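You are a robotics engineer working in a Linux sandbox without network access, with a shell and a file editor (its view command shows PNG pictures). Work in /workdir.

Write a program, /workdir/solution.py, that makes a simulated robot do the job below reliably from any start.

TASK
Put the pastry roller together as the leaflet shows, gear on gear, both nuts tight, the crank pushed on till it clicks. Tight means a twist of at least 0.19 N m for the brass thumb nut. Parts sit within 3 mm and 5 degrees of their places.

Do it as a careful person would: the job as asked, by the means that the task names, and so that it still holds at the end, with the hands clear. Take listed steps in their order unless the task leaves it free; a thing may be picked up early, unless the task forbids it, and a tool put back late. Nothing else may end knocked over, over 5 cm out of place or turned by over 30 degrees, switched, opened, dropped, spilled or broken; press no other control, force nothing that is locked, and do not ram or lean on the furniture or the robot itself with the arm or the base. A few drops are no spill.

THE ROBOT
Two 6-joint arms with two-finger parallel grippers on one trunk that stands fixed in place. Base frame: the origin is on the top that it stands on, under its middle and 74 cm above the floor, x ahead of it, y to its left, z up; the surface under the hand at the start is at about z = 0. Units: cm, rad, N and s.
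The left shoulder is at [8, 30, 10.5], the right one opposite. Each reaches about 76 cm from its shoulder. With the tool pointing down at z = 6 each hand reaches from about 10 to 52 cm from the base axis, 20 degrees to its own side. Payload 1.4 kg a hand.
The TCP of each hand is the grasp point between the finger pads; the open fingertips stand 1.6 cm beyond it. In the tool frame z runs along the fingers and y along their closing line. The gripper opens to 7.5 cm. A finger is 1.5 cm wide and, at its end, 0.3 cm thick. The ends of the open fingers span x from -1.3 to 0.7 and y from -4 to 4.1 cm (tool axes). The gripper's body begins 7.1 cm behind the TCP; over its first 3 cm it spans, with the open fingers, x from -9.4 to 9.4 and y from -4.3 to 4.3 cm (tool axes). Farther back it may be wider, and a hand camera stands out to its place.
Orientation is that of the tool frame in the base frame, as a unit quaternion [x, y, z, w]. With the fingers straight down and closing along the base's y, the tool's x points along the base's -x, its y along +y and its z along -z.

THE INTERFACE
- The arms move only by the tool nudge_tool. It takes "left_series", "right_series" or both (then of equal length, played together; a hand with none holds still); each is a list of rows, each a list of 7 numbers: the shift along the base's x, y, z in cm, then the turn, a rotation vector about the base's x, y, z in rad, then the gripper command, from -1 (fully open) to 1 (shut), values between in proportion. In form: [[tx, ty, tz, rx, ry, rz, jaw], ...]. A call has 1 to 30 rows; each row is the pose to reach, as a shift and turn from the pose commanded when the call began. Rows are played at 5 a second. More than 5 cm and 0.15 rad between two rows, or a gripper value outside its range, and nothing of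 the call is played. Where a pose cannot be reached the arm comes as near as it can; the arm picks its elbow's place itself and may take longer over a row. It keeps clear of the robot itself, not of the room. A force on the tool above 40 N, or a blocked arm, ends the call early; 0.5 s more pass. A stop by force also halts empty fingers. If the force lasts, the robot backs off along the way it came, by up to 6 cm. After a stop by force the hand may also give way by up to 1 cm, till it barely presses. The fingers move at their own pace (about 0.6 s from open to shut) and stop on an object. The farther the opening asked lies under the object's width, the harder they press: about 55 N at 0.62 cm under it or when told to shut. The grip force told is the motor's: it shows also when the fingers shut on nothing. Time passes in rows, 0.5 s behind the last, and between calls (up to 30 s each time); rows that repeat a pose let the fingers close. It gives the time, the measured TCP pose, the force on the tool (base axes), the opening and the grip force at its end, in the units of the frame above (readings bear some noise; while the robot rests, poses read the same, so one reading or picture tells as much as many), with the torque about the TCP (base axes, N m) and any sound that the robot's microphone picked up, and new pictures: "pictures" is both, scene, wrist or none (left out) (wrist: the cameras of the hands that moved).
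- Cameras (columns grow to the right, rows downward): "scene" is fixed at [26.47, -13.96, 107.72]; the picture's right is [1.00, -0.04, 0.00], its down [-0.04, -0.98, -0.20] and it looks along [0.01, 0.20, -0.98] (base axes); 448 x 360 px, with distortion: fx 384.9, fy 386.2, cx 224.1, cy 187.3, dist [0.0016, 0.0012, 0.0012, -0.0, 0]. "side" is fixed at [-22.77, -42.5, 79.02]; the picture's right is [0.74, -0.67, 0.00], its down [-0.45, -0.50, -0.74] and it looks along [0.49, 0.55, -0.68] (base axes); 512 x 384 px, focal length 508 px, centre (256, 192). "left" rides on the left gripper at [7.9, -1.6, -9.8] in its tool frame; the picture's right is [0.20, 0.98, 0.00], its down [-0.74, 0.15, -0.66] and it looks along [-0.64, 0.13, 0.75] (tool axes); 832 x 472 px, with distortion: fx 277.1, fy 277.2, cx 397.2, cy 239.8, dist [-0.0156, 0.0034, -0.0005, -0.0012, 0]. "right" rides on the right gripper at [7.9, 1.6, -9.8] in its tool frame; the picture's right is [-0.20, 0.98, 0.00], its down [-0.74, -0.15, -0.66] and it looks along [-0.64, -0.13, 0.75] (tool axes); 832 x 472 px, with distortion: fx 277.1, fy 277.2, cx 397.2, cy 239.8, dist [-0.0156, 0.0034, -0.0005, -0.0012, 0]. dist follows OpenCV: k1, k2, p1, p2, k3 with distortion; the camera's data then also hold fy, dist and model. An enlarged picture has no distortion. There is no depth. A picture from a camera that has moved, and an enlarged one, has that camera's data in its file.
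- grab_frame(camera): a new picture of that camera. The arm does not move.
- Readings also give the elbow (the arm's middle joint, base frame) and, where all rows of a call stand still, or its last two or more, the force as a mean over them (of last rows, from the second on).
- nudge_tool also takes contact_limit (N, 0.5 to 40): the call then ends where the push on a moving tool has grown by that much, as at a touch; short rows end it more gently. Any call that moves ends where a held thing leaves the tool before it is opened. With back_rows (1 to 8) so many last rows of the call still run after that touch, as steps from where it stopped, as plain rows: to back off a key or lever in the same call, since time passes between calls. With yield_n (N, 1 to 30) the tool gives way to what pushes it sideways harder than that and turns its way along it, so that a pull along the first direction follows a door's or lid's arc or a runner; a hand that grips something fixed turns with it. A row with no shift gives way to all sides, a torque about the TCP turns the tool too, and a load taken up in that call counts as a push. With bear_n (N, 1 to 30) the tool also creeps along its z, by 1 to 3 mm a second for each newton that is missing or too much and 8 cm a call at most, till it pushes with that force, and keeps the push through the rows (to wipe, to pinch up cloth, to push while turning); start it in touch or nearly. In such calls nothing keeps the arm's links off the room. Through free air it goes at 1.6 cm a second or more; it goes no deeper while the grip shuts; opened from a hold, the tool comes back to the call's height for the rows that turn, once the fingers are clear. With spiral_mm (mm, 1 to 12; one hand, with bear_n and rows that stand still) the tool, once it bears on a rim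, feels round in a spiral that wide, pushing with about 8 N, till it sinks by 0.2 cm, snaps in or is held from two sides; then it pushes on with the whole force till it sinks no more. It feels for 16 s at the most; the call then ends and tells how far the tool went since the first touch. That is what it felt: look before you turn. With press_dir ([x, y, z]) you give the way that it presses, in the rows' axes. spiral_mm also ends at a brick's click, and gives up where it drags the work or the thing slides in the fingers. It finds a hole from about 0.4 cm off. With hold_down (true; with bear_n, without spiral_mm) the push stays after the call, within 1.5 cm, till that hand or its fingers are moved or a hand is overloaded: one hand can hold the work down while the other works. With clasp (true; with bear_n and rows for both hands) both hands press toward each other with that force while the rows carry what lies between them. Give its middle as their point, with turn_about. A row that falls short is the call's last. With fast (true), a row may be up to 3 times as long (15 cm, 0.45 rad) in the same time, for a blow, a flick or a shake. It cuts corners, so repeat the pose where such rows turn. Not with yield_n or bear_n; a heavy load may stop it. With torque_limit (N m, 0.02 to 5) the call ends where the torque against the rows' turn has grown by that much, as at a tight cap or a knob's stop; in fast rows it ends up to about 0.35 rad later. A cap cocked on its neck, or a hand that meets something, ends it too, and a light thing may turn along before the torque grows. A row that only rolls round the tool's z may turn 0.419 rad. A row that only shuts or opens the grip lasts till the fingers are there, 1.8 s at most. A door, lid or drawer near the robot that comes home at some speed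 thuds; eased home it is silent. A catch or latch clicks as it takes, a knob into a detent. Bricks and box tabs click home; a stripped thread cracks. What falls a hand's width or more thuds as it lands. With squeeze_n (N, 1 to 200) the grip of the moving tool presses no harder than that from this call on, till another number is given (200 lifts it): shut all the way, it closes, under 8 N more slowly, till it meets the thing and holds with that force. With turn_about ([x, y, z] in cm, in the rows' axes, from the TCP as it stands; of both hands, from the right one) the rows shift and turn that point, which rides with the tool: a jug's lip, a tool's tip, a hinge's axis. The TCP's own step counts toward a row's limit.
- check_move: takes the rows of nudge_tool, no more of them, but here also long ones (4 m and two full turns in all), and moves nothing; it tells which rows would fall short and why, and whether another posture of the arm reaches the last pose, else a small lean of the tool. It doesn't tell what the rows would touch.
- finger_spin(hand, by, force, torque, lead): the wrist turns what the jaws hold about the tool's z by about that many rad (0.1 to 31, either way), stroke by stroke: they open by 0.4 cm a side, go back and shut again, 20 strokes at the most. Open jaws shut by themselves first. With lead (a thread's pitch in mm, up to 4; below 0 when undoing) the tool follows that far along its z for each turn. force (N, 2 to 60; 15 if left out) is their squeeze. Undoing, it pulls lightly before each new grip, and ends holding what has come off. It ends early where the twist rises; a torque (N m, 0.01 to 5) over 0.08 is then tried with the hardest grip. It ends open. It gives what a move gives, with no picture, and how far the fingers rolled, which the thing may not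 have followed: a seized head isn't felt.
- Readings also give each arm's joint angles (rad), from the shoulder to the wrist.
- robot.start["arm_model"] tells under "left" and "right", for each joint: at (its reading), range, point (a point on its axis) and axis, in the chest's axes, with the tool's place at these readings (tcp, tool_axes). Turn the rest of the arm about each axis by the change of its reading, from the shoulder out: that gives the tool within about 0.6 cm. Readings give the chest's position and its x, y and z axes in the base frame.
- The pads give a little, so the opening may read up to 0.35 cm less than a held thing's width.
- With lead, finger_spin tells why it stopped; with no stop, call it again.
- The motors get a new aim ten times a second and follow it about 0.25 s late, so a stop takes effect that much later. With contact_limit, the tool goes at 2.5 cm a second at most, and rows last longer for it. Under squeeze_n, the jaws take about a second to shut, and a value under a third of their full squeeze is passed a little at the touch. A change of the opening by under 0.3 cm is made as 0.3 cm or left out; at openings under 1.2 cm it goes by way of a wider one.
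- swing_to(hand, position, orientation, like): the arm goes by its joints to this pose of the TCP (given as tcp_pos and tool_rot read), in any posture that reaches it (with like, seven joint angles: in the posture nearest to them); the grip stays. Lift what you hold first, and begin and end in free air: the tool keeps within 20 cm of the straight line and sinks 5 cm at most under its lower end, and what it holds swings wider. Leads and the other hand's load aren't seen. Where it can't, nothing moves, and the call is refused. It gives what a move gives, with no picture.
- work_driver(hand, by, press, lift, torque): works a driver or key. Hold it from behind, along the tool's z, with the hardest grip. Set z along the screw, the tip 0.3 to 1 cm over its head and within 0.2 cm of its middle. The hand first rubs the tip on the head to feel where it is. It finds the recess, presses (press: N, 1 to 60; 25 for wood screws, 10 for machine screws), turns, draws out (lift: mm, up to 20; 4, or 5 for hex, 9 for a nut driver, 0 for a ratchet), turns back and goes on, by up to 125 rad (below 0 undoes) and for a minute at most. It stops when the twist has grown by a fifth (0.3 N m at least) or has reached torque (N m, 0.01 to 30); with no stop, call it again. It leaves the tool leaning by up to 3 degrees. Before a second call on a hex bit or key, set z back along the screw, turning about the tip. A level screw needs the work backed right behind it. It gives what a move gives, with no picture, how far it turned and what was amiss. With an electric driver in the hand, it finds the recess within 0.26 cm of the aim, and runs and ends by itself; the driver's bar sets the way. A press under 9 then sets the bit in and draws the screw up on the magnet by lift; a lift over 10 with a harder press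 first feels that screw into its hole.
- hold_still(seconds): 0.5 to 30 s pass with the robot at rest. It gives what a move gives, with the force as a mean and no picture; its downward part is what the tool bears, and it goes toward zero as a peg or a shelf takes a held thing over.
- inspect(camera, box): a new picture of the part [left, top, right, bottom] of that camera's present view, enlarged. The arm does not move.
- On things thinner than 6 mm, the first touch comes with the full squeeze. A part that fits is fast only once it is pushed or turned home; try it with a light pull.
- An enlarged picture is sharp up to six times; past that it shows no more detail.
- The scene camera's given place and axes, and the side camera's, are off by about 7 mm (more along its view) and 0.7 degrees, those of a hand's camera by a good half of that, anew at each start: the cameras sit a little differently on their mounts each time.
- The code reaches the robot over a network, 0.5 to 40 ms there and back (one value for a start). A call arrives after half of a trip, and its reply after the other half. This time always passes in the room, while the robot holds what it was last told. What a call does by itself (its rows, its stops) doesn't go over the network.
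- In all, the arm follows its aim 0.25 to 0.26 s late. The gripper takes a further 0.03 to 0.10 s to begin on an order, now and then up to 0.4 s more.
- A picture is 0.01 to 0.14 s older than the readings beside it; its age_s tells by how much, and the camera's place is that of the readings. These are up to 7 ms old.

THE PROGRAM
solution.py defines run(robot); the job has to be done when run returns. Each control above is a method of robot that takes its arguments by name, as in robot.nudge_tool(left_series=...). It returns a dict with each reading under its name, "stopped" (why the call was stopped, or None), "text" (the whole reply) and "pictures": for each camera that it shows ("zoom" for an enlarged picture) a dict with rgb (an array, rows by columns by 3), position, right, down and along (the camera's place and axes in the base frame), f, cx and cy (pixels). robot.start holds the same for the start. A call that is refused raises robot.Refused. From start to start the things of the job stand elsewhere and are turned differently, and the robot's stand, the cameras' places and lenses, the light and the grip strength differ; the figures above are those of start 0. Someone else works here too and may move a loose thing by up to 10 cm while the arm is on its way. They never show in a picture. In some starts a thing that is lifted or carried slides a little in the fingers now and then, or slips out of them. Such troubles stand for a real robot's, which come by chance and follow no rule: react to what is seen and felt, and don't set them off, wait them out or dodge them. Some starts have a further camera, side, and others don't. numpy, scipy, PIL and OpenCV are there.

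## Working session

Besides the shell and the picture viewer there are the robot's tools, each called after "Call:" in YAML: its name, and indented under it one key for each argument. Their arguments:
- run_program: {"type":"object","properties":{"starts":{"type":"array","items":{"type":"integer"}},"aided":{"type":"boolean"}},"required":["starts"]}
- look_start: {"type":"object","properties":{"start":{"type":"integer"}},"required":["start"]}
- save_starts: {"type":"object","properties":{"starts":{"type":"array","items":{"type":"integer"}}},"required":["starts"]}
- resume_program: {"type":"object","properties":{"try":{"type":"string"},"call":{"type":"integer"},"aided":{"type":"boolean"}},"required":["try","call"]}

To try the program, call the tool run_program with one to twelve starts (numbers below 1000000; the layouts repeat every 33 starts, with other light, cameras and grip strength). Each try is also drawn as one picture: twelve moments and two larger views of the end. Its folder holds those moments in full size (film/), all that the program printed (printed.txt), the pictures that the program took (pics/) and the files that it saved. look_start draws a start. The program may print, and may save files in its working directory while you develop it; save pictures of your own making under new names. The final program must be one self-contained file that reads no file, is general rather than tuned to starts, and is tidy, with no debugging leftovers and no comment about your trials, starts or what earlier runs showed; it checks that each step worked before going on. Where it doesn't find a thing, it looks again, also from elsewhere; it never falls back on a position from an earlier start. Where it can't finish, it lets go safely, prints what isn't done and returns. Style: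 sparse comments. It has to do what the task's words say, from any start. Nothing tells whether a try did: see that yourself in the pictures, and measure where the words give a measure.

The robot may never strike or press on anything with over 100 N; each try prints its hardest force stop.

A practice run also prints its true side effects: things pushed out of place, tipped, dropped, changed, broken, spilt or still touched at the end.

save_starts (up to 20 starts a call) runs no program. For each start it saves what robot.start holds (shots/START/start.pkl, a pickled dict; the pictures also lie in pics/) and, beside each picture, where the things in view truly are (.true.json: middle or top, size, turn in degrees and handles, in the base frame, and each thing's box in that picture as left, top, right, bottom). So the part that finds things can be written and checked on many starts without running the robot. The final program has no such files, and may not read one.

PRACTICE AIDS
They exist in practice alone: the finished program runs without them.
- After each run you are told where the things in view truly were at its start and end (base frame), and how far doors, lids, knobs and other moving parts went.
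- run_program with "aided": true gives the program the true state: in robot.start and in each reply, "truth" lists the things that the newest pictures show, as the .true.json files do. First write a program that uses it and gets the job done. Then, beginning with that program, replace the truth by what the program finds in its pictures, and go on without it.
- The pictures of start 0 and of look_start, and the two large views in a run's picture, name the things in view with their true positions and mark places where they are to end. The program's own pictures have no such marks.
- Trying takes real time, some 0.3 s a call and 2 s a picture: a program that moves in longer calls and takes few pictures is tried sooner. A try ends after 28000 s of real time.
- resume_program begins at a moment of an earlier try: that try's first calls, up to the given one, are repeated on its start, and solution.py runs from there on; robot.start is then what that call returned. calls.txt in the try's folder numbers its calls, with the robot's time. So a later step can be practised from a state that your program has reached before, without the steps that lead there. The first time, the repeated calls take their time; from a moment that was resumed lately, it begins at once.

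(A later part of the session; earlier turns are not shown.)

View /workdir/tmp/a.png

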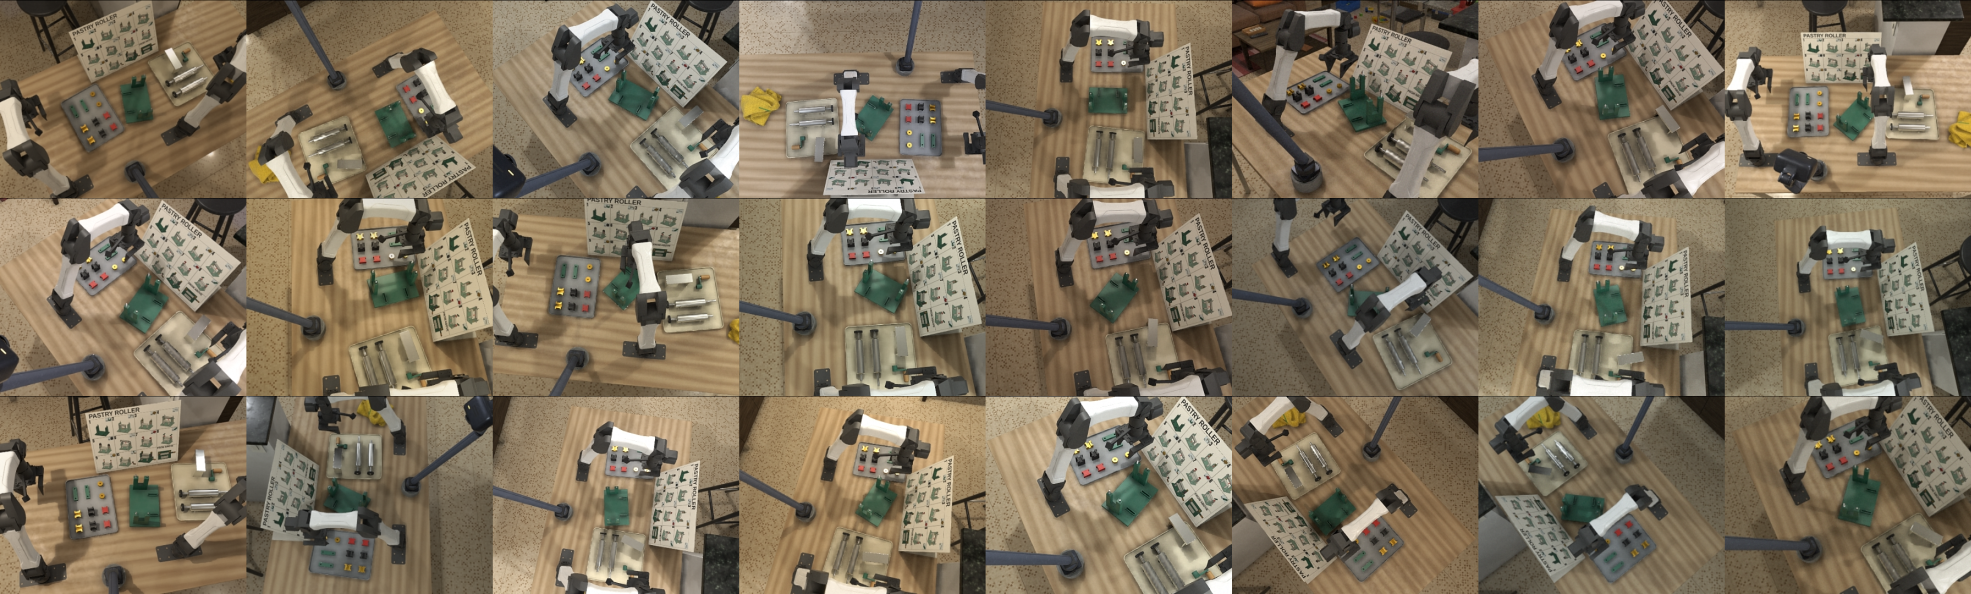

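```bash
cd /workdir && ls && wc -l *.py && cat kin.py && cat ex.py | sed -n '60,200p'
```

```text
ex.py
kin.py
m_cal.py
m_cal2.py
m_frame.py
m_frame2.py
m_kp.py
m_parts.py
m_step.py
mont.py
pics
runs
shots
solution.py
start0
tmp
vis0.py
   87 ex.py
   34 kin.py
   28 m_cal.py
   30 m_cal2.py
   27 m_frame.py
   30 m_frame2.py
   17 m_kp.py
   35 m_parts.py
    8 m_step.py
   10 mont.py
  116 solution.py
  121 vis0.py
  543 total
import numpy as np
from scipy.spatial.transform import Rotation as Rot
def rot(v): return Rot.from_rotvec(v).as_matrix()
def pose(R=np.eye(3), p=(0,0,0)):
    T=np.eye(4); T[:3,:3]=R; T[:3,3]=p; return T
IDX=[0,1,3,4,5,6]
class Kin:
    def __init__(s, start, side):
        m=start['arm_model'][side]
        c=np.array(start['chest position'])
        s.q0=np.array(m['at'])[IDX]; s.lim=np.array(m['range'])[IDX]
        s.pt=np.array(m['point'])[IDX]+c; s.ax=np.array(m['axis'])[IDX]; s.ax/=np.linalg.norm(s.ax,axis=1)[:,None]
        u,_,v=np.linalg.svd(np.array(m['tool_axes']).T)
        s.T0=pose(u@v, np.array(m['tcp'])+c)
    def fk(s,q,jac=False):
        T=np.eye(4); A=[];P=[]
        for i in range(6):
            A.append(T[:3,:3]@s.ax[i]); P.append(T[:3,:3]@s.pt[i]+T[:3,3])
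            R=rot(s.ax[i]*(q[i]-s.q0[i])); T=T@pose(R,s.pt[i]-R@s.pt[i])
        T=T@s.T0
        if not jac: return T
        A=np.array(A);P=np.array(P)
        return T,np.vstack([np.cross(A,T[:3,3]-P).T,A.T])
    def ik(s,T,q,w=15.):
        q=np.array(q,float)
        for i in range(60):
            C,J=s.fk(q,True)
            e=np.r_[T[:3,3]-C[:3,3], w*Rot.from_matrix(T[:3,:3]@C[:3,:3].T).as_rotvec()]
            if np.linalg.norm(e)<1e-3: break
            J[3:]*=w
            d=np.linalg.solve(J.T@J+0.5*np.eye(6),J.T@e)
            d*=min(1,0.4/np.abs(d).max())
            q=np.clip(q+d,s.lim[:,0],s.lim[:,1])
        return q,np.linalg.norm(e)
        C=s.cmd[h]; d=T[:3,3]-C[:3,3]; w=Rot.from_matrix(T[:3,:3]@C[:3,:3].T).as_rotvec()
        n=int(max(1,np.ceil(np.linalg.norm(d)/step),np.ceil(np.linalg.norm(w)/rs)))
        Ts=[pose(rot(w*i/n)@C[:3,:3],C[:3,3]+d*i/n) for i in range(1,n+1)]+[T]*hold
        for i in range(0,len(Ts),28): r=s.rows(h,Ts[i:i+28],**kw)
        return r
    def joint(s,h,T):
        k=s.kin[h]; q0,_=k.ik(s.cmd[h],s.q(h)); q1,e=k.ik(T,k.q0*np.array([0,1,1,1,1,0]))
        if e>0.05: print('unreachable',e,q1); return
        n=int(np.ceil(max(np.abs(q1-q0).max()/0.06,np.abs(q1-q0).sum()/0.13)))+1
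        Ts=[k.fk(q0+(q1-q0)*i/n) for i in range(1,n+1)]+[T]
        for i in range(0,len(Ts),22): r=s.rows(h,Ts[i:i+22])
        return r
    def shot(s,cam,tag=''):
        r=s.r.grab_frame(camera=cam); p=r['pictures'][cam]
        s.pics.append(dict(p,cam=cam,tag=tag,zoom=False,state={k:v for k,v in s.last.items() if k not in('pictures','arm_model')},truth=r.get('truth'))); return p
    def zoom(s,cam,base,P,rad,tag=''):
        c=np.array([base['right'],base['down'],base['along']])@(np.array(P)-base['position'])
        u,v=base['f']*c[:2]/c[2]+[base['cx'],base['cy']]; m=base['f']*rad/c[2]
        H,W=base['rgb'].shape[:2]
        box=[max(0,u-m),max(0,v-m),min(W,u+m),min(H,v+m)]
        if box[2]-box[0]<10 or box[3]-box[1]<10: print('off picture',tag); return
        r=s.r.inspect(camera=cam,box=[int(b) for b in box]); p=r['pictures']['zoom']
        s.pics.append(dict(p,cam=cam,tag=tag,zoom=True,state={k:v for k,v in s.last.items() if k not in('pictures','arm_model')},truth=r.get('truth'))); return p
    def save(s):
        pickle.dump(dict(log=s.log,pics=s.pics,start={k:v for k,v in s.r.start.items() if k!='pictures'}),open('data.pkl','wb'))
    def show(s,h,tag=''):
        M=s.meas(h);C=s.cmd[h]
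        print(tag,h,'pos',M[:3,3],'err',M[:3,3]-C[:3,3],'rot',np.degrees(Rot.from_matrix(M[:3,:3]@C[:3,:3].T).as_rotvec()).round(2),'q',s.q(h),'F',s.last[h+'_force'],s.last[h+'_wrist_torque'],'open',s.last[h+'_opening'],s.last[h+'_finger_force'])
```

```bash
cd /workdir && cat vis0.py && cat m_frame.py | head -80
```

```text
import numpy as np, cv2, pickle
from kin import *
np.set_printoptions(precision=3,suppress=True,linewidth=200)
def inv(T): return pose(T[:3,:3].T,-T[:3,:3].T@T[:3,3])
def app(T,P): return P@T[:3,:3].T+T[:3,3]
def campose(p):
    u,_,v=np.linalg.svd(np.array([p['right'],p['down'],p['along']]).T)
    return pose(u@v,p['position'])
def project(p,X):
    z=np.maximum(X[...,2],0.1); x=X[...,0]/z; y=X[...,1]/z
    if 'dist' in p:
        k1,k2,p1,p2,k3=p['dist']; r=np.minimum(x*x+y*y,4); g=1+r*(k1+r*(k2+r*k3))
        x,y=x*g+2*p1*x*y+p2*(r+2*x*x),y*g+p1*(r+2*y*y)+2*p2*x*y
    return np.stack([p['f']*x+p['cx']-.5,p.get('fy',p['f'])*y+p['cy']-.5],-1)
def box(x0,x1,y0,y1,z0,z1): return ('b',np.array([min(x0,x1),min(y0,y1),min(z0,z1)],float),np.array([max(x0,x1),max(y0,y1),max(z0,z1)],float))
def cyl(ax,c,r,a,b): return ('c',ax,np.array(c,float),r,min(a,b),max(a,b))
def inside(pr,P,e=0):
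    if pr[0]=='b': return np.all((P>pr[1]-e)&(P<pr[2]+e),-1)
    _,ax,c,r,a,b=pr; o=[i for i in range(3) if i!=ax]
    return (P[...,ax]>a-e)&(P[...,ax]<b+e)&(np.linalg.norm(P[...,o]-c,axis=-1)<r+e)
def hits(pr,O,P,e=0.02):
    Dv=P-O; Dv=np.where(np.abs(Dv)<1e-9,1e-9,Dv)
    if pr[0]=='b':
        t0=(pr[1]+e-O)/Dv;t1=(pr[2]-e-O)/Dv
        lo=np.minimum(t0,t1).max(1);hi=np.maximum(t0,t1).min(1)
    else:
        _,ax,c,r,a,b=pr; o=[i for i in range(3) if i!=ax]
        t0=(a+e-O[ax])/Dv[:,ax];t1=(b-e-O[ax])/Dv[:,ax]
        m=O[o]-c;d=Dv[:,o];A=(d*d).sum(1);B=d@m;disc=B*B-A*(m@m-(r-e)**2)
        s=np.sqrt(np.maximum(disc,0))
        lo=np.maximum(np.minimum(t0,t1),(-B-s)/A);hi=np.where(disc>0,np.minimum(np.maximum(t0,t1),(-B+s)/A),-1)
    return (lo<hi)&(lo<1)&(hi>0)
def edges(prims,O,step,counts=None):
    Ps=[];Ts=[];Us=[];Vs=[];cs=[];K=[];E=np.eye(3);it=iter(counts) if counts else None
    def n_of(L):
        n=next(it) if it else max(2,int(L/step)); cs.append(n); return n
    for pr in prims:
        if pr[0]=='b':
            lo,hi=pr[1],pr[2]
            for a in range(3):
                b,c=(a+1)%3,(a+2)%3
                for u in(lo[b],hi[b]):
                    for v in(lo[c],hi[c]):
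                        n=n_of(hi[a]-lo[a]);P=np.zeros((n,3));P[:,a]=lo[a]+(np.arange(n)+.5)/n*(hi[a]-lo[a]);P[:,b]=u;P[:,c]=v
                        Ps.append(P);Ts.append(np.tile(E[a],(n,1)));Us.append(np.tile(E[b],(n,1)));Vs.append(np.tile(E[c],(n,1)));K+=[0]*n
        else:
            _,ax,c,r,a,b=pr; o=[i for i in range(3) if i!=ax];C=np.zeros(3);C[o]=c
            for h in(a,b):
                n=n_of(2*np.pi*r*1.5);t=(np.arange(n)+.5)/n*2*np.pi;U=np.cos(t)[:,None]*E[o[0]]+np.sin(t)[:,None]*E[o[1]]
                Ps.append(C+h*E[ax]+abs(r)*U);Ts.append(np.cross(E[ax],U));Us.append(U);Vs.append(np.tile(E[ax],(n,1)));K+=[0]*n
            m=O[o]-c;t0=np.arctan2(m[1],m[0]);dt=np.arccos(min(1,r/np.linalg.norm(m)))
            for t in(t0-dt,t0+dt):
                n=n_of(b-a);U=np.cos(t)*E[o[0]]+np.sin(t)*E[o[1]]
                Ps.append(C+r*U+(a+(np.arange(n)+.5)/n*(b-a))[:,None]*E[ax]);Ts.append(np.tile(E[ax],(n,1)));Us.append(np.tile(U,(n,1)));Vs.append(np.zeros((n,3)));K+=[1]*n
    return np.vstack(Ps),np.vstack(Ts),np.vstack(Us),np.vstack(Vs),np.array(K),cs
def visible(prims,O,step,holes=0):
    P,T,U,V,K,cs=edges(prims,O,step)
    solid=prims[:len(prims)-holes]
    cnt=0
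    for a in(-1,1):
        for b in(-1,1):
            Q=P+0.015*(a*U+b*V)
            cnt=cnt+(np.any([inside(pr,Q) for pr in solid],0)&~np.any([inside(pr,Q) for pr in prims[len(solid):]]+[np.zeros(len(Q),bool)],0))
    ok=np.where(K==1,cnt==2,cnt%2==1)
    for pr in solid: ok&=~hits(pr,O,P)
    return P,T,ok,cs
def measure(p,img,X,Tn,rng):
    uv=project(p,X);t=project(p,X+0.01*Tn)-uv;t/=np.linalg.norm(t,axis=1)[:,None]+1e-9;n=np.stack([-t[:,1],t[:,0]],1)
    s=np.arange(-rng-1,rng+1.01,0.5)
    G=(uv[:,None,None]+s[None,:,None,None]*n[:,None,None]+np.array([-2,-1,0,1,2.])[None,None,:,None]*t[:,None,None]).astype(np.float32)
    S=cv2.remap(img,G[...,0].reshape(len(uv),-1),G[...,1].reshape(len(uv),-1),cv2.INTER_LINEAR,borderMode=cv2.BORDER_REPLICATE).reshape(len(uv),len(s),5,-1).mean(2)
    g=np.linalg.norm(S[:,4:]-S[:,:-4],axis=-1);s=s[2:-2]
    pk=(g[:,1:-1]>=g[:,:-2])&(g[:,1:-1]>g[:,2:])
    sc=np.where(pk,np.sqrt(np.minimum(g[:,1:-1],0.6))*np.exp(-0.5*(s[1:-1]/(0.7*rng))**2),0)
    i=sc.argmax(1)+1;r=np.arange(len(uv));a,b,c=g[r,i-1],g[r,i],g[r,i+1]
    d=s[i]+0.5*0.5*(a-c)/np.minimum(a-2*b+c,-1e-6)
    H,W=img.shape[:2]
    ins=(uv[:,0]>3)&(uv[:,0]<W-4)&(uv[:,1]>3)&(uv[:,1]<H-4)&(X[:,2]>1)
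    return uv+d[:,None]*n,n,np.where(ins&(sc.max(1)>0),np.clip((b-0.03)/0.15,0,1),0),ins
def prep(p): return cv2.GaussianBlur(np.log(p['rgb'].astype(np.float32)+25),(0,0),0.7)
def draw(p,prims,T,step=0.08,holes=0,k=2,col=(255,0,255),im=None):
    if im is None: im=cv2.resize(p['rgb'],None,fx=k,fy=k,interpolation=cv2.INTER_CUBIC)
    P,_,ok,_=visible(prims,inv(T)[:3,3],step,holes)
    for u,v in (project(p,app(T,P[ok]))+.5)*k-.5:
        if 0<=u<im.shape[1]-1 and 0<=v<im.shape[0]-1: im[int(v+.5),int(u+.5)]=col
    return im
def step6(T,d,c=np.zeros(3)):
    return T@pose(np.eye(3),c)@pose(rot(d[3:]),d[:3])@pose(np.eye(3),-c)
def bundle(views,model,par,free,rngs,step=0.3,holes=0,c=np.zeros(3),show=True):
    # views: list of dict(pics=[...],T=cam<-obj)
    for rng in rngs:
        rows=[];res=[];ws=[];prims=model(par)
        for vi,v in enumerate(views):
            T=v['T'];O=inv(T)[:3,3];P,Tn,ok,cs=visible(prims,O,step,holes)
            dP=[(edges(model({**par,k:par[k]+1e-3}),O,step,cs)[0]-P)[ok]/1e-3 for k in free]
            P=P[ok];Tn=Tn[ok]
            for p in v['pics']:
                if 'img' not in p: p['img']=prep(p)
                q,n,w,_=measure(p,p['img'],app(T,P),Tn@T[:3,:3].T,rng)
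                if 'mask' in v: w=w*v['mask'](p,q,n)
                f=lambda T,P:((project(p,app(T,P))-q)*n).sum(1)
                r0=f(T,P);J=np.zeros((len(P),6*len(views)+len(free)))
                for j in range(6): J[:,6*vi+j]=(f(step6(T,np.eye(6)[j]*1e-4,c),P)-r0)/1e-4
                for j,d in enumerate(dP): J[:,6*len(views)+j]=(f(T,P+1e-3*d)-r0)/1e-3
                rows.append(J[w>0]);res.append(r0[w>0]);ws.append(w[w>0])
        J=np.vstack(rows);r=np.concatenate(res);w0=np.concatenate(ws);x=np.zeros(J.shape[1])
        lam=np.r_[np.tile([1,1,1,100,100,100],len(views)),np.full(len(free),20.)]*rng*rng*0.3
        for it in range(8):
            e=r+J@x;sg=max(0.5,rng*(0.6 if it<3 else 0.25));w=w0/(1+(e/sg)**2)**2
            x=-np.linalg.solve((J.T*w)@J+np.diag(lam),(J.T*w)@r)
        for vi,v in enumerate(views): v['T']=step6(v['T'],x[6*vi:6*vi+6],c)
        for j,k in enumerate(free): par[k]+=x[6*len(views)+j]
    if show: print('n',len(r),'med',np.median(np.abs(r)),{k:round(float(par[k]),3) for k in free})
def silhouette(p,prims,T,k=1.):
    H,W=p['rgb'].shape[:2];m=np.zeros((int(H*k),int(W*k)),np.uint8)
    for pr in prims:
        if pr[0]=='b': V=np.array([[pr[1+i][0],pr[1+j][1],pr[1+l][2]] for i in(0,1) for j in(0,1) for l in(0,1)])
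        else:
            _,ax,c,r,a,b=pr;o=[i for i in range(3) if i!=ax];t=np.arange(16)*np.pi/8;V=np.zeros((32,3));V[:,o]=np.tile(c+r*np.c_[np.cos(t),np.sin(t)],(2,1));V[:16,ax]=a;V[16:,ax]=b
        cv2.fillConvexPoly(m,cv2.convexHull((project(p,app(T,V))*k*16).astype(np.int32)),1,shift=4)
    return m
from vis0 import *
from scipy.optimize import minimize
d=pickle.load(open('runs/005_start0/data.pkl','rb'))
def model(p):
    g=type('o',(),p);L=[box(-10.5,10.5,-7,7,0,g.hb)]
    for s in(-1,1):
        x0,x1=s*g.xi,s*g.xo
        L+=[box(x0,x1,g.y0,g.y3,g.hb,g.zs),box(x0,x1,g.y0,g.y1,g.zs,g.zt),box(x0,x1,g.y2,g.y3,g.zs,g.zt)]
        L+=[cyl(2,[s*(g.xi+g.xo)/2,g.yp],g.rp,g.zt,g.zp),cyl(2,[s*(g.xi+g.xo)/2,g.ys],g.rs,g.zt,15.6)]
        L+=[box(s*(g.sx-g.so),s*(g.sx-g.si),g.sy-g.lo,g.sy+g.lo,g.hb,g.sz),box(s*(g.sx+g.so),s*(g.sx+g.si),g.sy-g.lo,g.sy+g.lo,g.hb,g.sz)]
        L+=[box(s*(g.sx-g.si),s*(g.sx+g.si),g.sy-g.lo,g.sy-g.li,g.hb,g.sz),box(s*(g.sx-g.si),s*(g.sx+g.si),g.sy+g.lo,g.sy+g.li,g.hb,g.sz)]
    return L
par=dict(hb=1.2,xi=7.7,xo=9.5,y0=-2,y1=0.3,y2=2.7,y3=5,zs=5.4,zt=13.2,yp=-0.85,ys=3.85,rp=0.3,rs=0.3,zp=14.1,sx=4.8,so=0.55,si=0.25,sy=-4.2,lo=2.1,li=1.8,sz=2.0)
W=pose(rot([0,0,np.radians(-179)]),[37.4,11.5,0])
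if __name__=='__main__':
  views=[];ims=[]
  for i in range(6):
    ps=[p for p in d['pics'] if p['tag']==f'frame{i}'];p=ps[0]
    T=inv(campose(p))@W
    rgb=p['rgb'].astype(float);m=((rgb[...,1]-rgb[...,0])/(rgb.sum(2)+30)>0.04).astype(np.float32);m=cv2.resize(m,None,fx=.5,fy=.5,interpolation=cv2.INTER_AREA)
    def cost(x):
        s=silhouette(p,model(par),pose(rot(x[:3]*.02),x[3:]*.3)@T,.5);return -(s*(2*m-.8)).sum()
    x=minimize(cost,np.zeros(6),method='Powell',options=dict(xtol=.05,ftol=1e-3)).x
    T=pose(rot(x[:3]*.02),x[3:]*.3)@T;print(x*[1.15,1.15,1.15,.3,.3,.3])
    views.append(dict(pics=ps,T=T));ims.append(draw(ps[1],model(par),T,k=1,step=.04))
  pickle.dump(views,open('tmp/views.pkl','wb'))
  cv2.imwrite('tmp/a.png',np.vstack([np.hstack(ims[k:k+2]) for k in(0,2,4)])[...,::-1])
```

View /workdir/start0/pics/000_side.png

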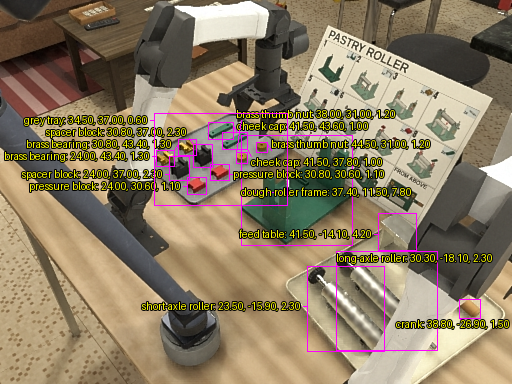

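```bash
cd /workdir && sed -n '35,60p' ex.py && echo ---- && sed -n '88,120p' solution.py && echo ---- && cat m_parts.py && echo ---- && cat m_cal2.py && cat mont.py && ls runs runs/007_start2 pics shots/0 shots/0/pics
```

```text
import pickle
np.set_printoptions(precision=3,suppress=True,linewidth=200)
D=np.diag([-1.,1,-1])
def tool(p,head=0,tilt=0,roll=0):
    return pose(rot([0,0,np.radians(head)])@rot([0,-np.radians(tilt),0])@D@rot([0,0,np.radians(roll)]),p)
class Ex:
    def __init__(s,robot):
        s.r=robot; s.last=robot.start; s.log=[]; s.kin={h:Kin(robot.start,h) for h in('left','right')} if 'arm_model' in robot.start else None
        s.jaw={'left':-1,'right':-1}; s.pics=[]
        s.cmd={h:s.meas(h) for h in s.jaw}
    def meas(s,h):
        return pose(Rot.from_quat(s.last[h+'_tool_rot']).as_matrix(),s.last[h+'_tcp_pos'])
    def q(s,h): return np.array(s.last[h+'_joint angles'])[IDX]
    def rec(s,r,what):
        if 'left_tcp_pos' in r: s.last=r
        s.log.append((what,{k:v for k,v in r.items() if k!='pictures'},{h:c.copy() for h,c in s.cmd.items()}))
        return r
    def rows(s,h,Ts,jaw=None,**kw):
        if jaw is not None: s.jaw[h]=jaw
        C=s.cmd[h]
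        rows=[list(map(float,np.r_[T[:3,3]-C[:3,3],Rot.from_matrix(T[:3,:3]@C[:3,:3].T).as_rotvec(),s.jaw[h]])) for T in Ts]
        r=s.r.nudge_tool(**{h+'_series':rows},**kw); s.cmd[h]=Ts[-1]
        if r['stopped']: print('STOP',r['stopped'])
        return s.rec(r,('nudge',h))
    def line(s,h,T,step=2.5,rs=0.1,hold=1,**kw):
        C=s.cmd[h]; d=T[:3,3]-C[:3,3]; w=Rot.from_matrix(T[:3,:3]@C[:3,:3].T).as_rotvec()
----
def run(robot):
    e=Ex(robot); rng=np.random.default_rng(0)
    fr=[t for t in robot.start['truth'] if 'frame' in t['name']][0]; F=np.array(fr['centre'])
    try:
      for h in('left','right'):
        k=e.kin[h]; sg=1 if h=='left' else -1
        home=tool([30,30*sg,24],0,22)
        e.line(h,tool([36,30*sg,17],0,12)); e.joint(h,home)
        n=0
        while n<22:
            p=F+[rng.uniform(-18,8),rng.uniform(-16,16),0];p[2]=rng.uniform(20,27)
            head=np.degrees(np.arctan2(p[1]-30*sg,p[0]-6))
            T=tool(p,head,rng.uniform(8,45),0);T=pose(rot(T[:3,0]*rng.uniform(-.35,.35))@T[:3,:3]@rot([0,0,rng.uniform(-1.9,1.9)]),p)
            q,err=k.ik(T,k.q0*np.array([0,1,1,1,1,0]))
            if err>.01 or np.any(q<k.lim[:,0]+.05) or np.any(q>k.lim[:,1]-.05) or abs(q[0])>1.1 or p[1]*sg<-22: continue
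            cam=T[:3,3]+T[:3,:3]@[7.9,-1.6*sg,-9.8]; d=T[:3,:3].T@(F-cam); d/=np.linalg.norm(d)
            if d@np.array([-.45,.1*sg,.89])<.93: continue
            e.joint(h,T); e.shot(h,'cal'); n+=1
        e.joint(h,tool([28,30*sg,16],0,10))
        if h=='left':
            q0,_=k.ik(e.cmd[h],e.q(h))
            for j in range(6):
                for d in (.004,.008,.012,.016,.020,.024,.028,.024,.020,.016,.012,.008,.004,0):
                    q=q0.copy();q[j]+=d*(1 if j<3 else 1.5); e.rows(h,[k.fk(q)]); e.log[-1]+=(j,q)
        for jaw in(-1,-.5,0,.5,1):
            e.line(h,e.cmd[h],hold=4,jaw=jaw); p=e.shot(h,f'jaw{jaw}'); e.zoom(h,p,e.meas(h)[:3,3],4.5,f'jaw{jaw}')
        e.line(h,e.cmd[h],hold=4,jaw=-1)
        e.joint(h,tool([25,45*sg,20],30*sg,15))
    finally: e.save()
----
from vis0 import *
from scipy.optimize import minimize
d=pickle.load(open('runs/005_start0/data.pkl','rb'))
def block(p):
    g=type('o',(),p);L=[]
    for x0,x1,w in((-g.xo,-g.xi,1.7),(-g.xi,g.xi,g.yc),(g.xi,g.xo,1.7)):
        if 'zn' in p: L+=[box(x0,x1,-w,w,0,g.zn),box(x0,x1,-w,-g.yn,g.zn,g.h),box(x0,x1,g.yn,w,g.zn,g.h)]
        else: L+=[box(x0,x1,-w,w,0,g.h)]
    return L
def cap(p):
    g=type('o',(),p);return [box(-g.w,g.w,-3.5,3.5,0,g.h),cyl(2,[0,-g.y],g.r,g.h-.05,g.h+.05),cyl(2,[0,g.y],g.r,g.h-.05,g.h+.05)]
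def cap2(p):
    g=type('o',(),p);return [box(-g.w,g.w,-3.5,3.5,0,g.h),cyl(2,[0,-g.y],g.r,g.h,g.h+.5),cyl(2,[0,g.y],g.r,g.h,g.h+.5)]
def col(p,c):
    a=p['rgb'].astype(float);s=a.sum(2)+30;r,g,b=a[...,0]/s,a[...,1]/s,a[...,2]/s
    return {'b':(g-b>0.08),'s':(s<280)&(abs(r-b)<.05),'p':r-g>0.15,'c':g-r>0.03,'n':g-b>.05}[c].astype(np.float32)
ims=[]
for c,P,model,par,tags,holes in (('b',[30.8,43.4,.4],block,dict(xo=1.35,xi=.87,yc=1.3,yn=.55,zn=.6,h=1.8),['b0','b1','b2'],0),('s',[30.8,37,.4],block,dict(xo=1.35,xi=.87,yc=1.3,yn=.55,zn=2.6,h=3.8),['s0','s1','s2'],0),('p',[30.8,30.6,.4],block,dict(xo=1.35,xi=.87,yc=1.3,h=1.45),['p0','p1'],0),('c',[41.5,37.8,.4],cap,dict(w=.9,h=1.1,y=2.55,r=.37),['c2','c3'],2)):
    views=[]
    for t in tags:
        p=[p for p in d['pics'] if p['tag']==t][0];C=campose(p)
        C=pose(rot(np.radians([0.5,-3.2,-1.3]))@C[:3,:3],C[:3,3]+[-1.1,0,.3]);T=inv(C)@pose(rot([0,0,-np.pi/2]),P)
        m=cv2.resize(col(p,c),None,fx=.5,fy=.5,interpolation=cv2.INTER_AREA)
        s=silhouette(p,model(par),T,.5).astype(np.float32);ring=cv2.dilate(s,np.ones((15,15)))-s
        sc=cv2.filter2D(m,-1,(s-ring)[::1,::1],borderType=cv2.BORDER_CONSTANT);H,W=m.shape
        yy,xx=np.mgrid[:H,:W];sc[np.hypot(yy-H//2,xx-W//2)>(70 if c!='c' else 45)]=-1e9
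        v,u=np.unravel_index(sc.argmax(),sc.shape);T[:2,3]+=np.array([u-W//2,v-H//2])*2*T[2,3]/p['f']
        f=lambda x:step6(T,np.r_[x[:3]*.1,x[3:]*.01])
        x=minimize(lambda x:-(silhouette(p,model(par),f(x),.5)*(2*m-1)).sum()+3*x@x,np.zeros(6),method='Powell',options=dict(xtol=.05,ftol=1e-3)).x
        views.append(dict(pics=[p],T=f(x)))
    bundle(views,model,par,[],[10,8,6],0.1,holes,show=False)
    bundle(views,model,par,list(par),[10,10,8,8,6,6,5,4,4,3,3,2,2],0.1,holes)
    for v in views: ims.append(draw(v['pics'][0],model(par),v['T'],k=1,step=.03,holes=holes)[40:440,216:616])
ims+=[ims[0]*0]*(-len(ims)%5)
cv2.imwrite('tmp/a.png',np.vstack([np.hstack(ims[k:k+5]) for k in range(0,len(ims),5)])[...,::-1])
----
from vis0 import *
from scipy.optimize import least_squares
out=pickle.load(open('tmp/cal.pkl','rb'))
def log6(T): return np.r_[T[:3,3],Rot.from_matrix(T[:3,:3]).as_rotvec()]
for (run,h),o in out.items():
    k=Kin(o['start'],h);W=o['W']
    tl=lambda s:pose(Rot.from_quat(s[h+'_tool_rot']).as_matrix(),s[h+'_tcp_pos'])
    Q=[np.array(s[h+'_joint angles'])[IDX] for C,T,s in o['obs']]
    M=[log6(inv(k.fk(q))@C) for q,(C,T,s) in zip(Q,o['obs'])];m=np.mean(M,0);M0=pose(rot(m[3:]),m[:3]);print(run,h,'mount',m,np.std(M,0))
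    Q=[k.ik(C@inv(M0),q)[0] for q,(C,T,s) in zip(Q,o['obs'])]
    def lever(q):
        T,J=k.fk(q,True);L=np.zeros(6);Tt=np.eye(4);P=[]
        for i in range(6):
            R=rot(k.ax[i]*(q[i]-k.q0[i]));P.append(app(Tt,k.pt[i]));Tt=Tt@pose(R,k.pt[i]-R@k.pt[i])
        ms=[(2,P[2],1.2),(3,P[3],1.0),(6,app(T,np.array([.8,0,-12.])),1.0)]
        return np.array([sum(m*np.cross(J[3:,i],c-P[i])[2] for j,c,m in ms if j>i) for i in range(6)])*-.0981
    Tq=np.array([lever(q) for q in Q])
    for mode in(0,1,2):
        def f(x):
            Wx=W@pose(rot([0,0,x[12]]),[x[13],x[14],0]);r=[]
            for q,t,(C,T,s) in zip(Q,Tq,o['obs']):
                qq=q+x[:6]+(x[15:21]*t*.01 if mode else 0)+(x[21:27]*np.tanh(t/.03)*.01 if mode==2 else 0)
                e=log6(inv(Wx@inv(T))@k.fk(qq)@step6(M0,x[6:12]));r.append(e*[1,1,1,30,30,30])
            return np.r_[np.ravel(r),x[12]*10,x[13:15]*2,x[15:]*.01,x[9:12]*3]
        s=least_squares(f,np.zeros(27),loss='soft_l1',f_scale=.1);x=s.x;r=s.fun[:6*len(Q)].reshape(-1,6)
        print(' mode',mode,'off',np.degrees(x[:6]).round(2),'cam',x[6:9],np.degrees(x[9:12]).round(2),'c',x[15:21].round(2),x[21:27].round(2),'res',(np.median(np.abs(r),0)*1.48*[1,1,1,1.9,1.9,1.9]).round(2))
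    Wx=W@pose(rot([0,0,x[12]]),[x[13],x[14],0])
    if run.endswith('2'):
      for q,t,(C,T,s) in list(zip(Q,Tq,o['obs']))[:14]:
        print('   q',q.round(2),'tau',t.round(2),'dq',np.degrees(k.ik(Wx@inv(T)@inv(step6(M0,x[6:12])),q)[0]-q).round(2))
import sys, cv2, numpy as np
# usage: mont.py out cols width files...
out, cols, w = sys.argv[1], int(sys.argv[2]), int(sys.argv[3])
ims=[cv2.imread(f) for f in sys.argv[4:]]
ims=[cv2.resize(i,(w,int(i.shape[0]*w/i.shape[1])),interpolation=cv2.INTER_CUBIC if w>i.shape[1] else cv2.INTER_AREA) for i in ims]
h=max(i.shape[0] for i in ims)
ims=[np.vstack([i,np.zeros((h-i.shape[0],w,3),np.uint8)]) for i in ims]
for i,f in zip(ims,sys.argv[4:]): cv2.putText(i,f.split('/')[-1][:-4],(4,14),0,0.45,(0,255,255),1)
while len(ims)%cols: ims.append(np.zeros_like(ims[0]))
cv2.imwrite(out,np.vstack([np.hstack(ims[k:k+cols]) for k in range(0,len(ims),cols)]))
pics:

runs:
002_start1
004_start0
005_start0
006_start0
007_start2
007_start9

runs/007_start2:
calls.txt
data.pkl
film
film.png
pics
printed.txt
solution.py

shots/0:
pics
start.pkl

shots/0/pics:
000_left.json
000_left.png
000_left.true.json
000_right.json
000_right.png
000_right.true.json
000_scene.json
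000_scene.png
000_scene.true.json
000_side.json
000_side.png
000_side.true.json
```

```bash
cd /workdir && python3 -c "
import pickle,numpy as np
d=pickle.load(open('runs/006_start0/data.pkl','rb'))
for i,p in enumerate(d['pics']): print(i,p['tag'],p['cam'],p['zoom'],p['rgb'].shape,round(p['f']),np.round(p['position'],1),np.round(p['along'],2))
d=pickle.load(open('runs/005_start0/data.pkl','rb'))
print([(i,p['tag'],int(p['zoom'])) for i,p in enumerate(d['pics'])])
d=pickle.load(open('runs/007_start2/data.pkl','rb'))
print([(i,p['tag'],p['cam'][0],int(p['zoom'])) for i,p in enumerate(d['pics']) if p['tag']!='cal'])
import json
for t in json.load(open('shots/0/pics/000_scene.true.json'))['things'] if isinstance(json.load(open('shots/0/pics/000_scene.true.json')),dict) else json.load(open('shots/0/pics/000_scene.true.json')): print(t)
"
```

```text
0 r0 right False (472, 832, 3) 277 [ 22.5 -18.3  22.7] [ 0.65 -0.13 -0.75]
1 L0 right True (474, 832, 3) 1520 [ 22.5 -18.3  22.7] [ 0.64 -0.13 -0.75]
2 l0 right True (474, 832, 3) 435 [ 22.5 -18.3  22.7] [ 0.64 -0.13 -0.75]
3 G0 right True (474, 832, 3) 1051 [ 22.5 -18.3  22.7] [ 0.64 -0.13 -0.75]
4 s0 right True (474, 832, 3) 536 [ 22.5 -18.3  22.7] [ 0.64 -0.13 -0.75]
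5 k0 right True (474, 832, 3) 1310 [ 22.5 -18.3  22.7] [ 0.64 -0.13 -0.75]
6 r1 right False (472, 832, 3) 277 [ 25.2 -28.3  18.1] [ 0.65 -0.13 -0.75]
7 L1 right True (474, 832, 3) 1057 [ 25.2 -28.3  18.1] [ 0.65 -0.13 -0.75]
8 k1 right True (474, 832, 3) 997 [ 25.2 -28.3  18.1] [ 0.65 -0.13 -0.75]
9 r2 right False (472, 832, 3) 277 [ 30.8 -35.7  19.6] [ 0.2   0.63 -0.75]
10 L2 right True (474, 832, 3) 1231 [ 30.8 -35.7  19.6] [ 0.2   0.63 -0.75]
11 S2 right True (474, 832, 3) 1236 [ 30.8 -35.7  19.6] [ 0.2   0.63 -0.75]
12 k2 right True (474, 832, 3) 983 [ 30.8 -35.7  19.6] [ 0.2   0.63 -0.75]
13 t2 right True (474, 832, 3) 805 [ 30.8 -35.7  19.6] [ 0.2   0.63 -0.75]
14 r3 right False (472, 832, 3) 277 [ 34.1 -18.9  18.7] [ 0.04 -0.65 -0.76]
15 L3 right True (474, 832, 3) 1211 [ 34.1 -18.9  18.7] [ 0.04 -0.65 -0.76]
16 k3 right True (474, 832, 3) 868 [ 34.1 -18.9  18.7] [ 0.04 -0.65 -0.76]
17 r4 right False (472, 832, 3) 277 [ 28.1 -20.5  23.8] [ 0.64 -0.14 -0.75]
18 t4 right True (474, 832, 3) 659 [ 28.1 -20.5  23.8] [ 0.64 -0.14 -0.75]
19 r5 right False (472, 832, 3) 277 [ 27.2 -12.   23.4] [ 0.69 -0.11 -0.71]
20 t5 right True (474, 832, 3) 703 [ 27.2 -12.   23.4] [ 0.69 -0.11 -0.71]
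21 r6 right False (472, 832, 3) 277 [26.4 -1.2 18.7] [ 0.15 -0.64 -0.75]
22 G6 right True (474, 832, 3) 1003 [26.4 -1.2 18.7] [ 0.15 -0.64 -0.75]
23 l6 right True (474, 832, 3) 465 [26.4 -1.2 18.7] [ 0.15 -0.64 -0.75]
24 r7 right False (472, 832, 3) 277 [ 19.  -11.1  19.6] [ 0.65 -0.08 -0.75]
25 G7 right True (474, 832, 3) 1135 [ 19.  -11.1  19.6] [ 0.65 -0.08 -0.75]
26 l7 right True (474, 832, 3) 411 [ 19.  -11.1  19.6] [ 0.65 -0.08 -0.75]
27 g0 left False (472, 832, 3) 277 [26.9 20.9 26.3] [ 0.21 -0.74 -0.64]
28 g1 left False (472, 832, 3) 277 [27.7 19.6 19.7] [ 0.15 -0.65 -0.74]
29 g2 left False (472, 832, 3) 277 [27.2 19.6 19.6] [ 0.14 -0.64 -0.75]
30 g3 left False (472, 832, 3) 277 [17.9 10.  21.6] [ 0.49 -0.12 -0.86]
31 end scene False (360, 448, 3) 385 [ 26.5 -14.  107.7] [ 0.01  0.2  -0.98]
[(0, 'frame0', 0), (1, 'frame0', 1), (2, 'frame1', 0), (3, 'frame1', 1), (4, 'frame2', 0), (5, 'frame2', 1), (6, 'frame3', 0), (7, 'frame3', 1), (8, 'frame4', 0), (9, 'frame4', 1), (10, 'frame5', 0), (11, 'frame5', 1), (12, 'frame6', 0), (13, 'frame6', 1), (14, 'parts0', 0), (15, 'b0', 1), (16, 's0', 1), (17, 'p0', 1), (18, 'parts1', 0), (19, 'b1', 1), (20, 's1', 1), (21, 'p1', 1), (22, 'n1', 1), (23, 'parts2', 0), (24, 'b2', 1), (25, 's2', 1), (26, 'p2', 1), (27, 'c2', 1), (28, 'parts3', 0), (29, 'n3', 1), (30, 'c3', 1)]
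[(22, 'jaw-1', 'l', 0), (23, 'jaw-1', 'l', 1), (24, 'jaw-0.5', 'l', 0), (25, 'jaw-0.5', 'l', 1), (26, 'jaw0', 'l', 0), (27, 'jaw0', 'l', 1), (28, 'jaw0.5', 'l', 0), (29, 'jaw0.5', 'l', 1), (30, 'jaw1', 'l', 0), (31, 'jaw1', 'l', 1), (54, 'jaw-1', 'r', 0), (55, 'jaw-1', 'r', 1), (56, 'jaw-0.5', 'r', 0), (57, 'jaw-0.5', 'r', 1), (58, 'jaw0', 'r', 0), (59, 'jaw0', 'r', 1), (60, 'jaw0.5', 'r', 0), (61, 'jaw0.5', 'r', 1), (62, 'jaw1', 'r', 0), (63, 'jaw1', 'r', 1)]
{'name': 'dough roller frame', 'centre': [37.4, 11.5, 7.8], 'size': [21.0, 14.0, 15.6], 'yaw': -179.0, 'tilt': 0, 'foot_top_z': [0.0, 15.6], 'box': [222, 150, 303, 203]}
{'name': 'brass bearing', 'centre': [24.0, 43.4, 1.3], 'size': [2.7, 3.4, 1.8], 'yaw': -90.0, 'tilt': 0, 'foot_top_z': [0.4, 2.2], 'box': [202, 68, 214, 79]}
{'name': 'brass bearing', 'centre': [30.8, 43.4, 1.3], 'size': [2.7, 3.4, 1.8], 'yaw': -90.0, 'tilt': 0, 'foot_top_z': [0.4, 2.2], 'box': [225, 67, 237, 79]}
{'name': 'spacer block', 'centre': [24.0, 37.0, 2.3], 'size': [2.7, 3.4, 3.8], 'yaw': -90.0, 'tilt': 0, 'foot_top_z': [0.4, 4.2], 'box': [202, 85, 215, 100]}
{'name': 'spacer block', 'centre': [30.8, 37.0, 2.3], 'size': [2.7, 3.4, 3.8], 'yaw': -90.0, 'tilt': 0, 'foot_top_z': [0.4, 4.2], 'box': [226, 85, 238, 99]}
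{'name': 'pressure block', 'centre': [24.0, 30.6, 1.1], 'size': [2.7, 3.4, 1.4], 'yaw': -90.0, 'tilt': 0, 'foot_top_z': [0.4, 1.9], 'box': [204, 109, 216, 120]}
{'name': 'pressure block', 'centre': [30.8, 30.6, 1.1], 'size': [2.7, 3.4, 1.4], 'yaw': -90.0, 'tilt': 0, 'foot_top_z': [0.4, 1.9], 'box': [227, 108, 239, 119]}
{'name': 'long-axle roller', 'centre': [30.3, -18.1, 2.3], 'size': [3.6, 3.6, 23.4], 'yaw': 172.0, 'tilt': 90, 'foot_top_z': [0.5, 4.1], 'box': [232, 240, 252, 332]}
{'name': 'short-axle roller', 'centre': [23.5, -15.9, 2.3], 'size': [3.6, 3.6, 21.0], 'yaw': 171.0, 'tilt': 90, 'foot_top_z': [0.4, 4.1], 'box': [206, 238, 226, 320]}
{'name': 'feed table', 'centre': [41.5, -14.1, 4.2], 'size': [12.0, 4.2, 7.5], 'yaw': -98.0, 'tilt': 0, 'foot_top_z': [0.4, 7.9], 'box': [272, 243, 295, 294]}
{'name': 'cheek cap', 'centre': [41.5, 43.6, 1.0], 'size': [1.8, 7.0, 1.1], 'yaw': -90.0, 'tilt': 0, 'foot_top_z': [0.4, 1.5], 'box': [254, 68, 267, 75]}
{'name': 'cheek cap', 'centre': [41.5, 37.8, 1.0], 'size': [1.8, 7.0, 1.1], 'yaw': -90.0, 'tilt': 0, 'foot_top_z': [0.4, 1.5], 'box': [256, 88, 268, 93]}
{'name': 'crank', 'centre': [38.8, -26.9, 1.5], 'size': [6.6, 2.2, 7.0], 'yaw': -8.0, 'tilt': 90, 'foot_top_z': [0.4, 2.6], 'box': [263, 303, 288, 334]}
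{'name': 'brass thumb nut', 'centre': [38.0, 31.0, 1.2], 'size': [2.6, 2.6, 1.6], 'yaw': -90.0, 'tilt': 0, 'foot_top_z': [0.4, 2.0], 'box': [253, 105, 262, 115]}
{'name': 'brass thumb nut', 'centre': [44.5, 31.0, 1.2], 'size': [2.6, 2.6, 1.6], 'yaw': -90.0, 'tilt': 0, 'foot_top_z': [0.4, 2.0]}
{'name': 'grey tray', 'centre': [34.5, 37.0, 0.6], 'size': [22.0, 30.0, 1.2], 'yaw': -90.0, 'tilt': 0, 'foot_top_z': [0.0, 1.2], 'box': [193, 62, 297, 130]}
```

```bash
cd /workdir && python3 -c "
import pickle,numpy as np,cv2
d=pickle.load(open('runs/006_start0/data.pkl','rb'))
ims=[cv2.resize(d['pics'][i]['rgb'],(624,355),interpolation=cv2.INTER_AREA) for i in (2,4,22,13,18,8)]
cv2.imwrite('tmp/a.png',np.vstack([np.hstack(ims[k:k+2]) for k in(0,2,4)])[...,::-1])
"
```

```text
(no output)
```

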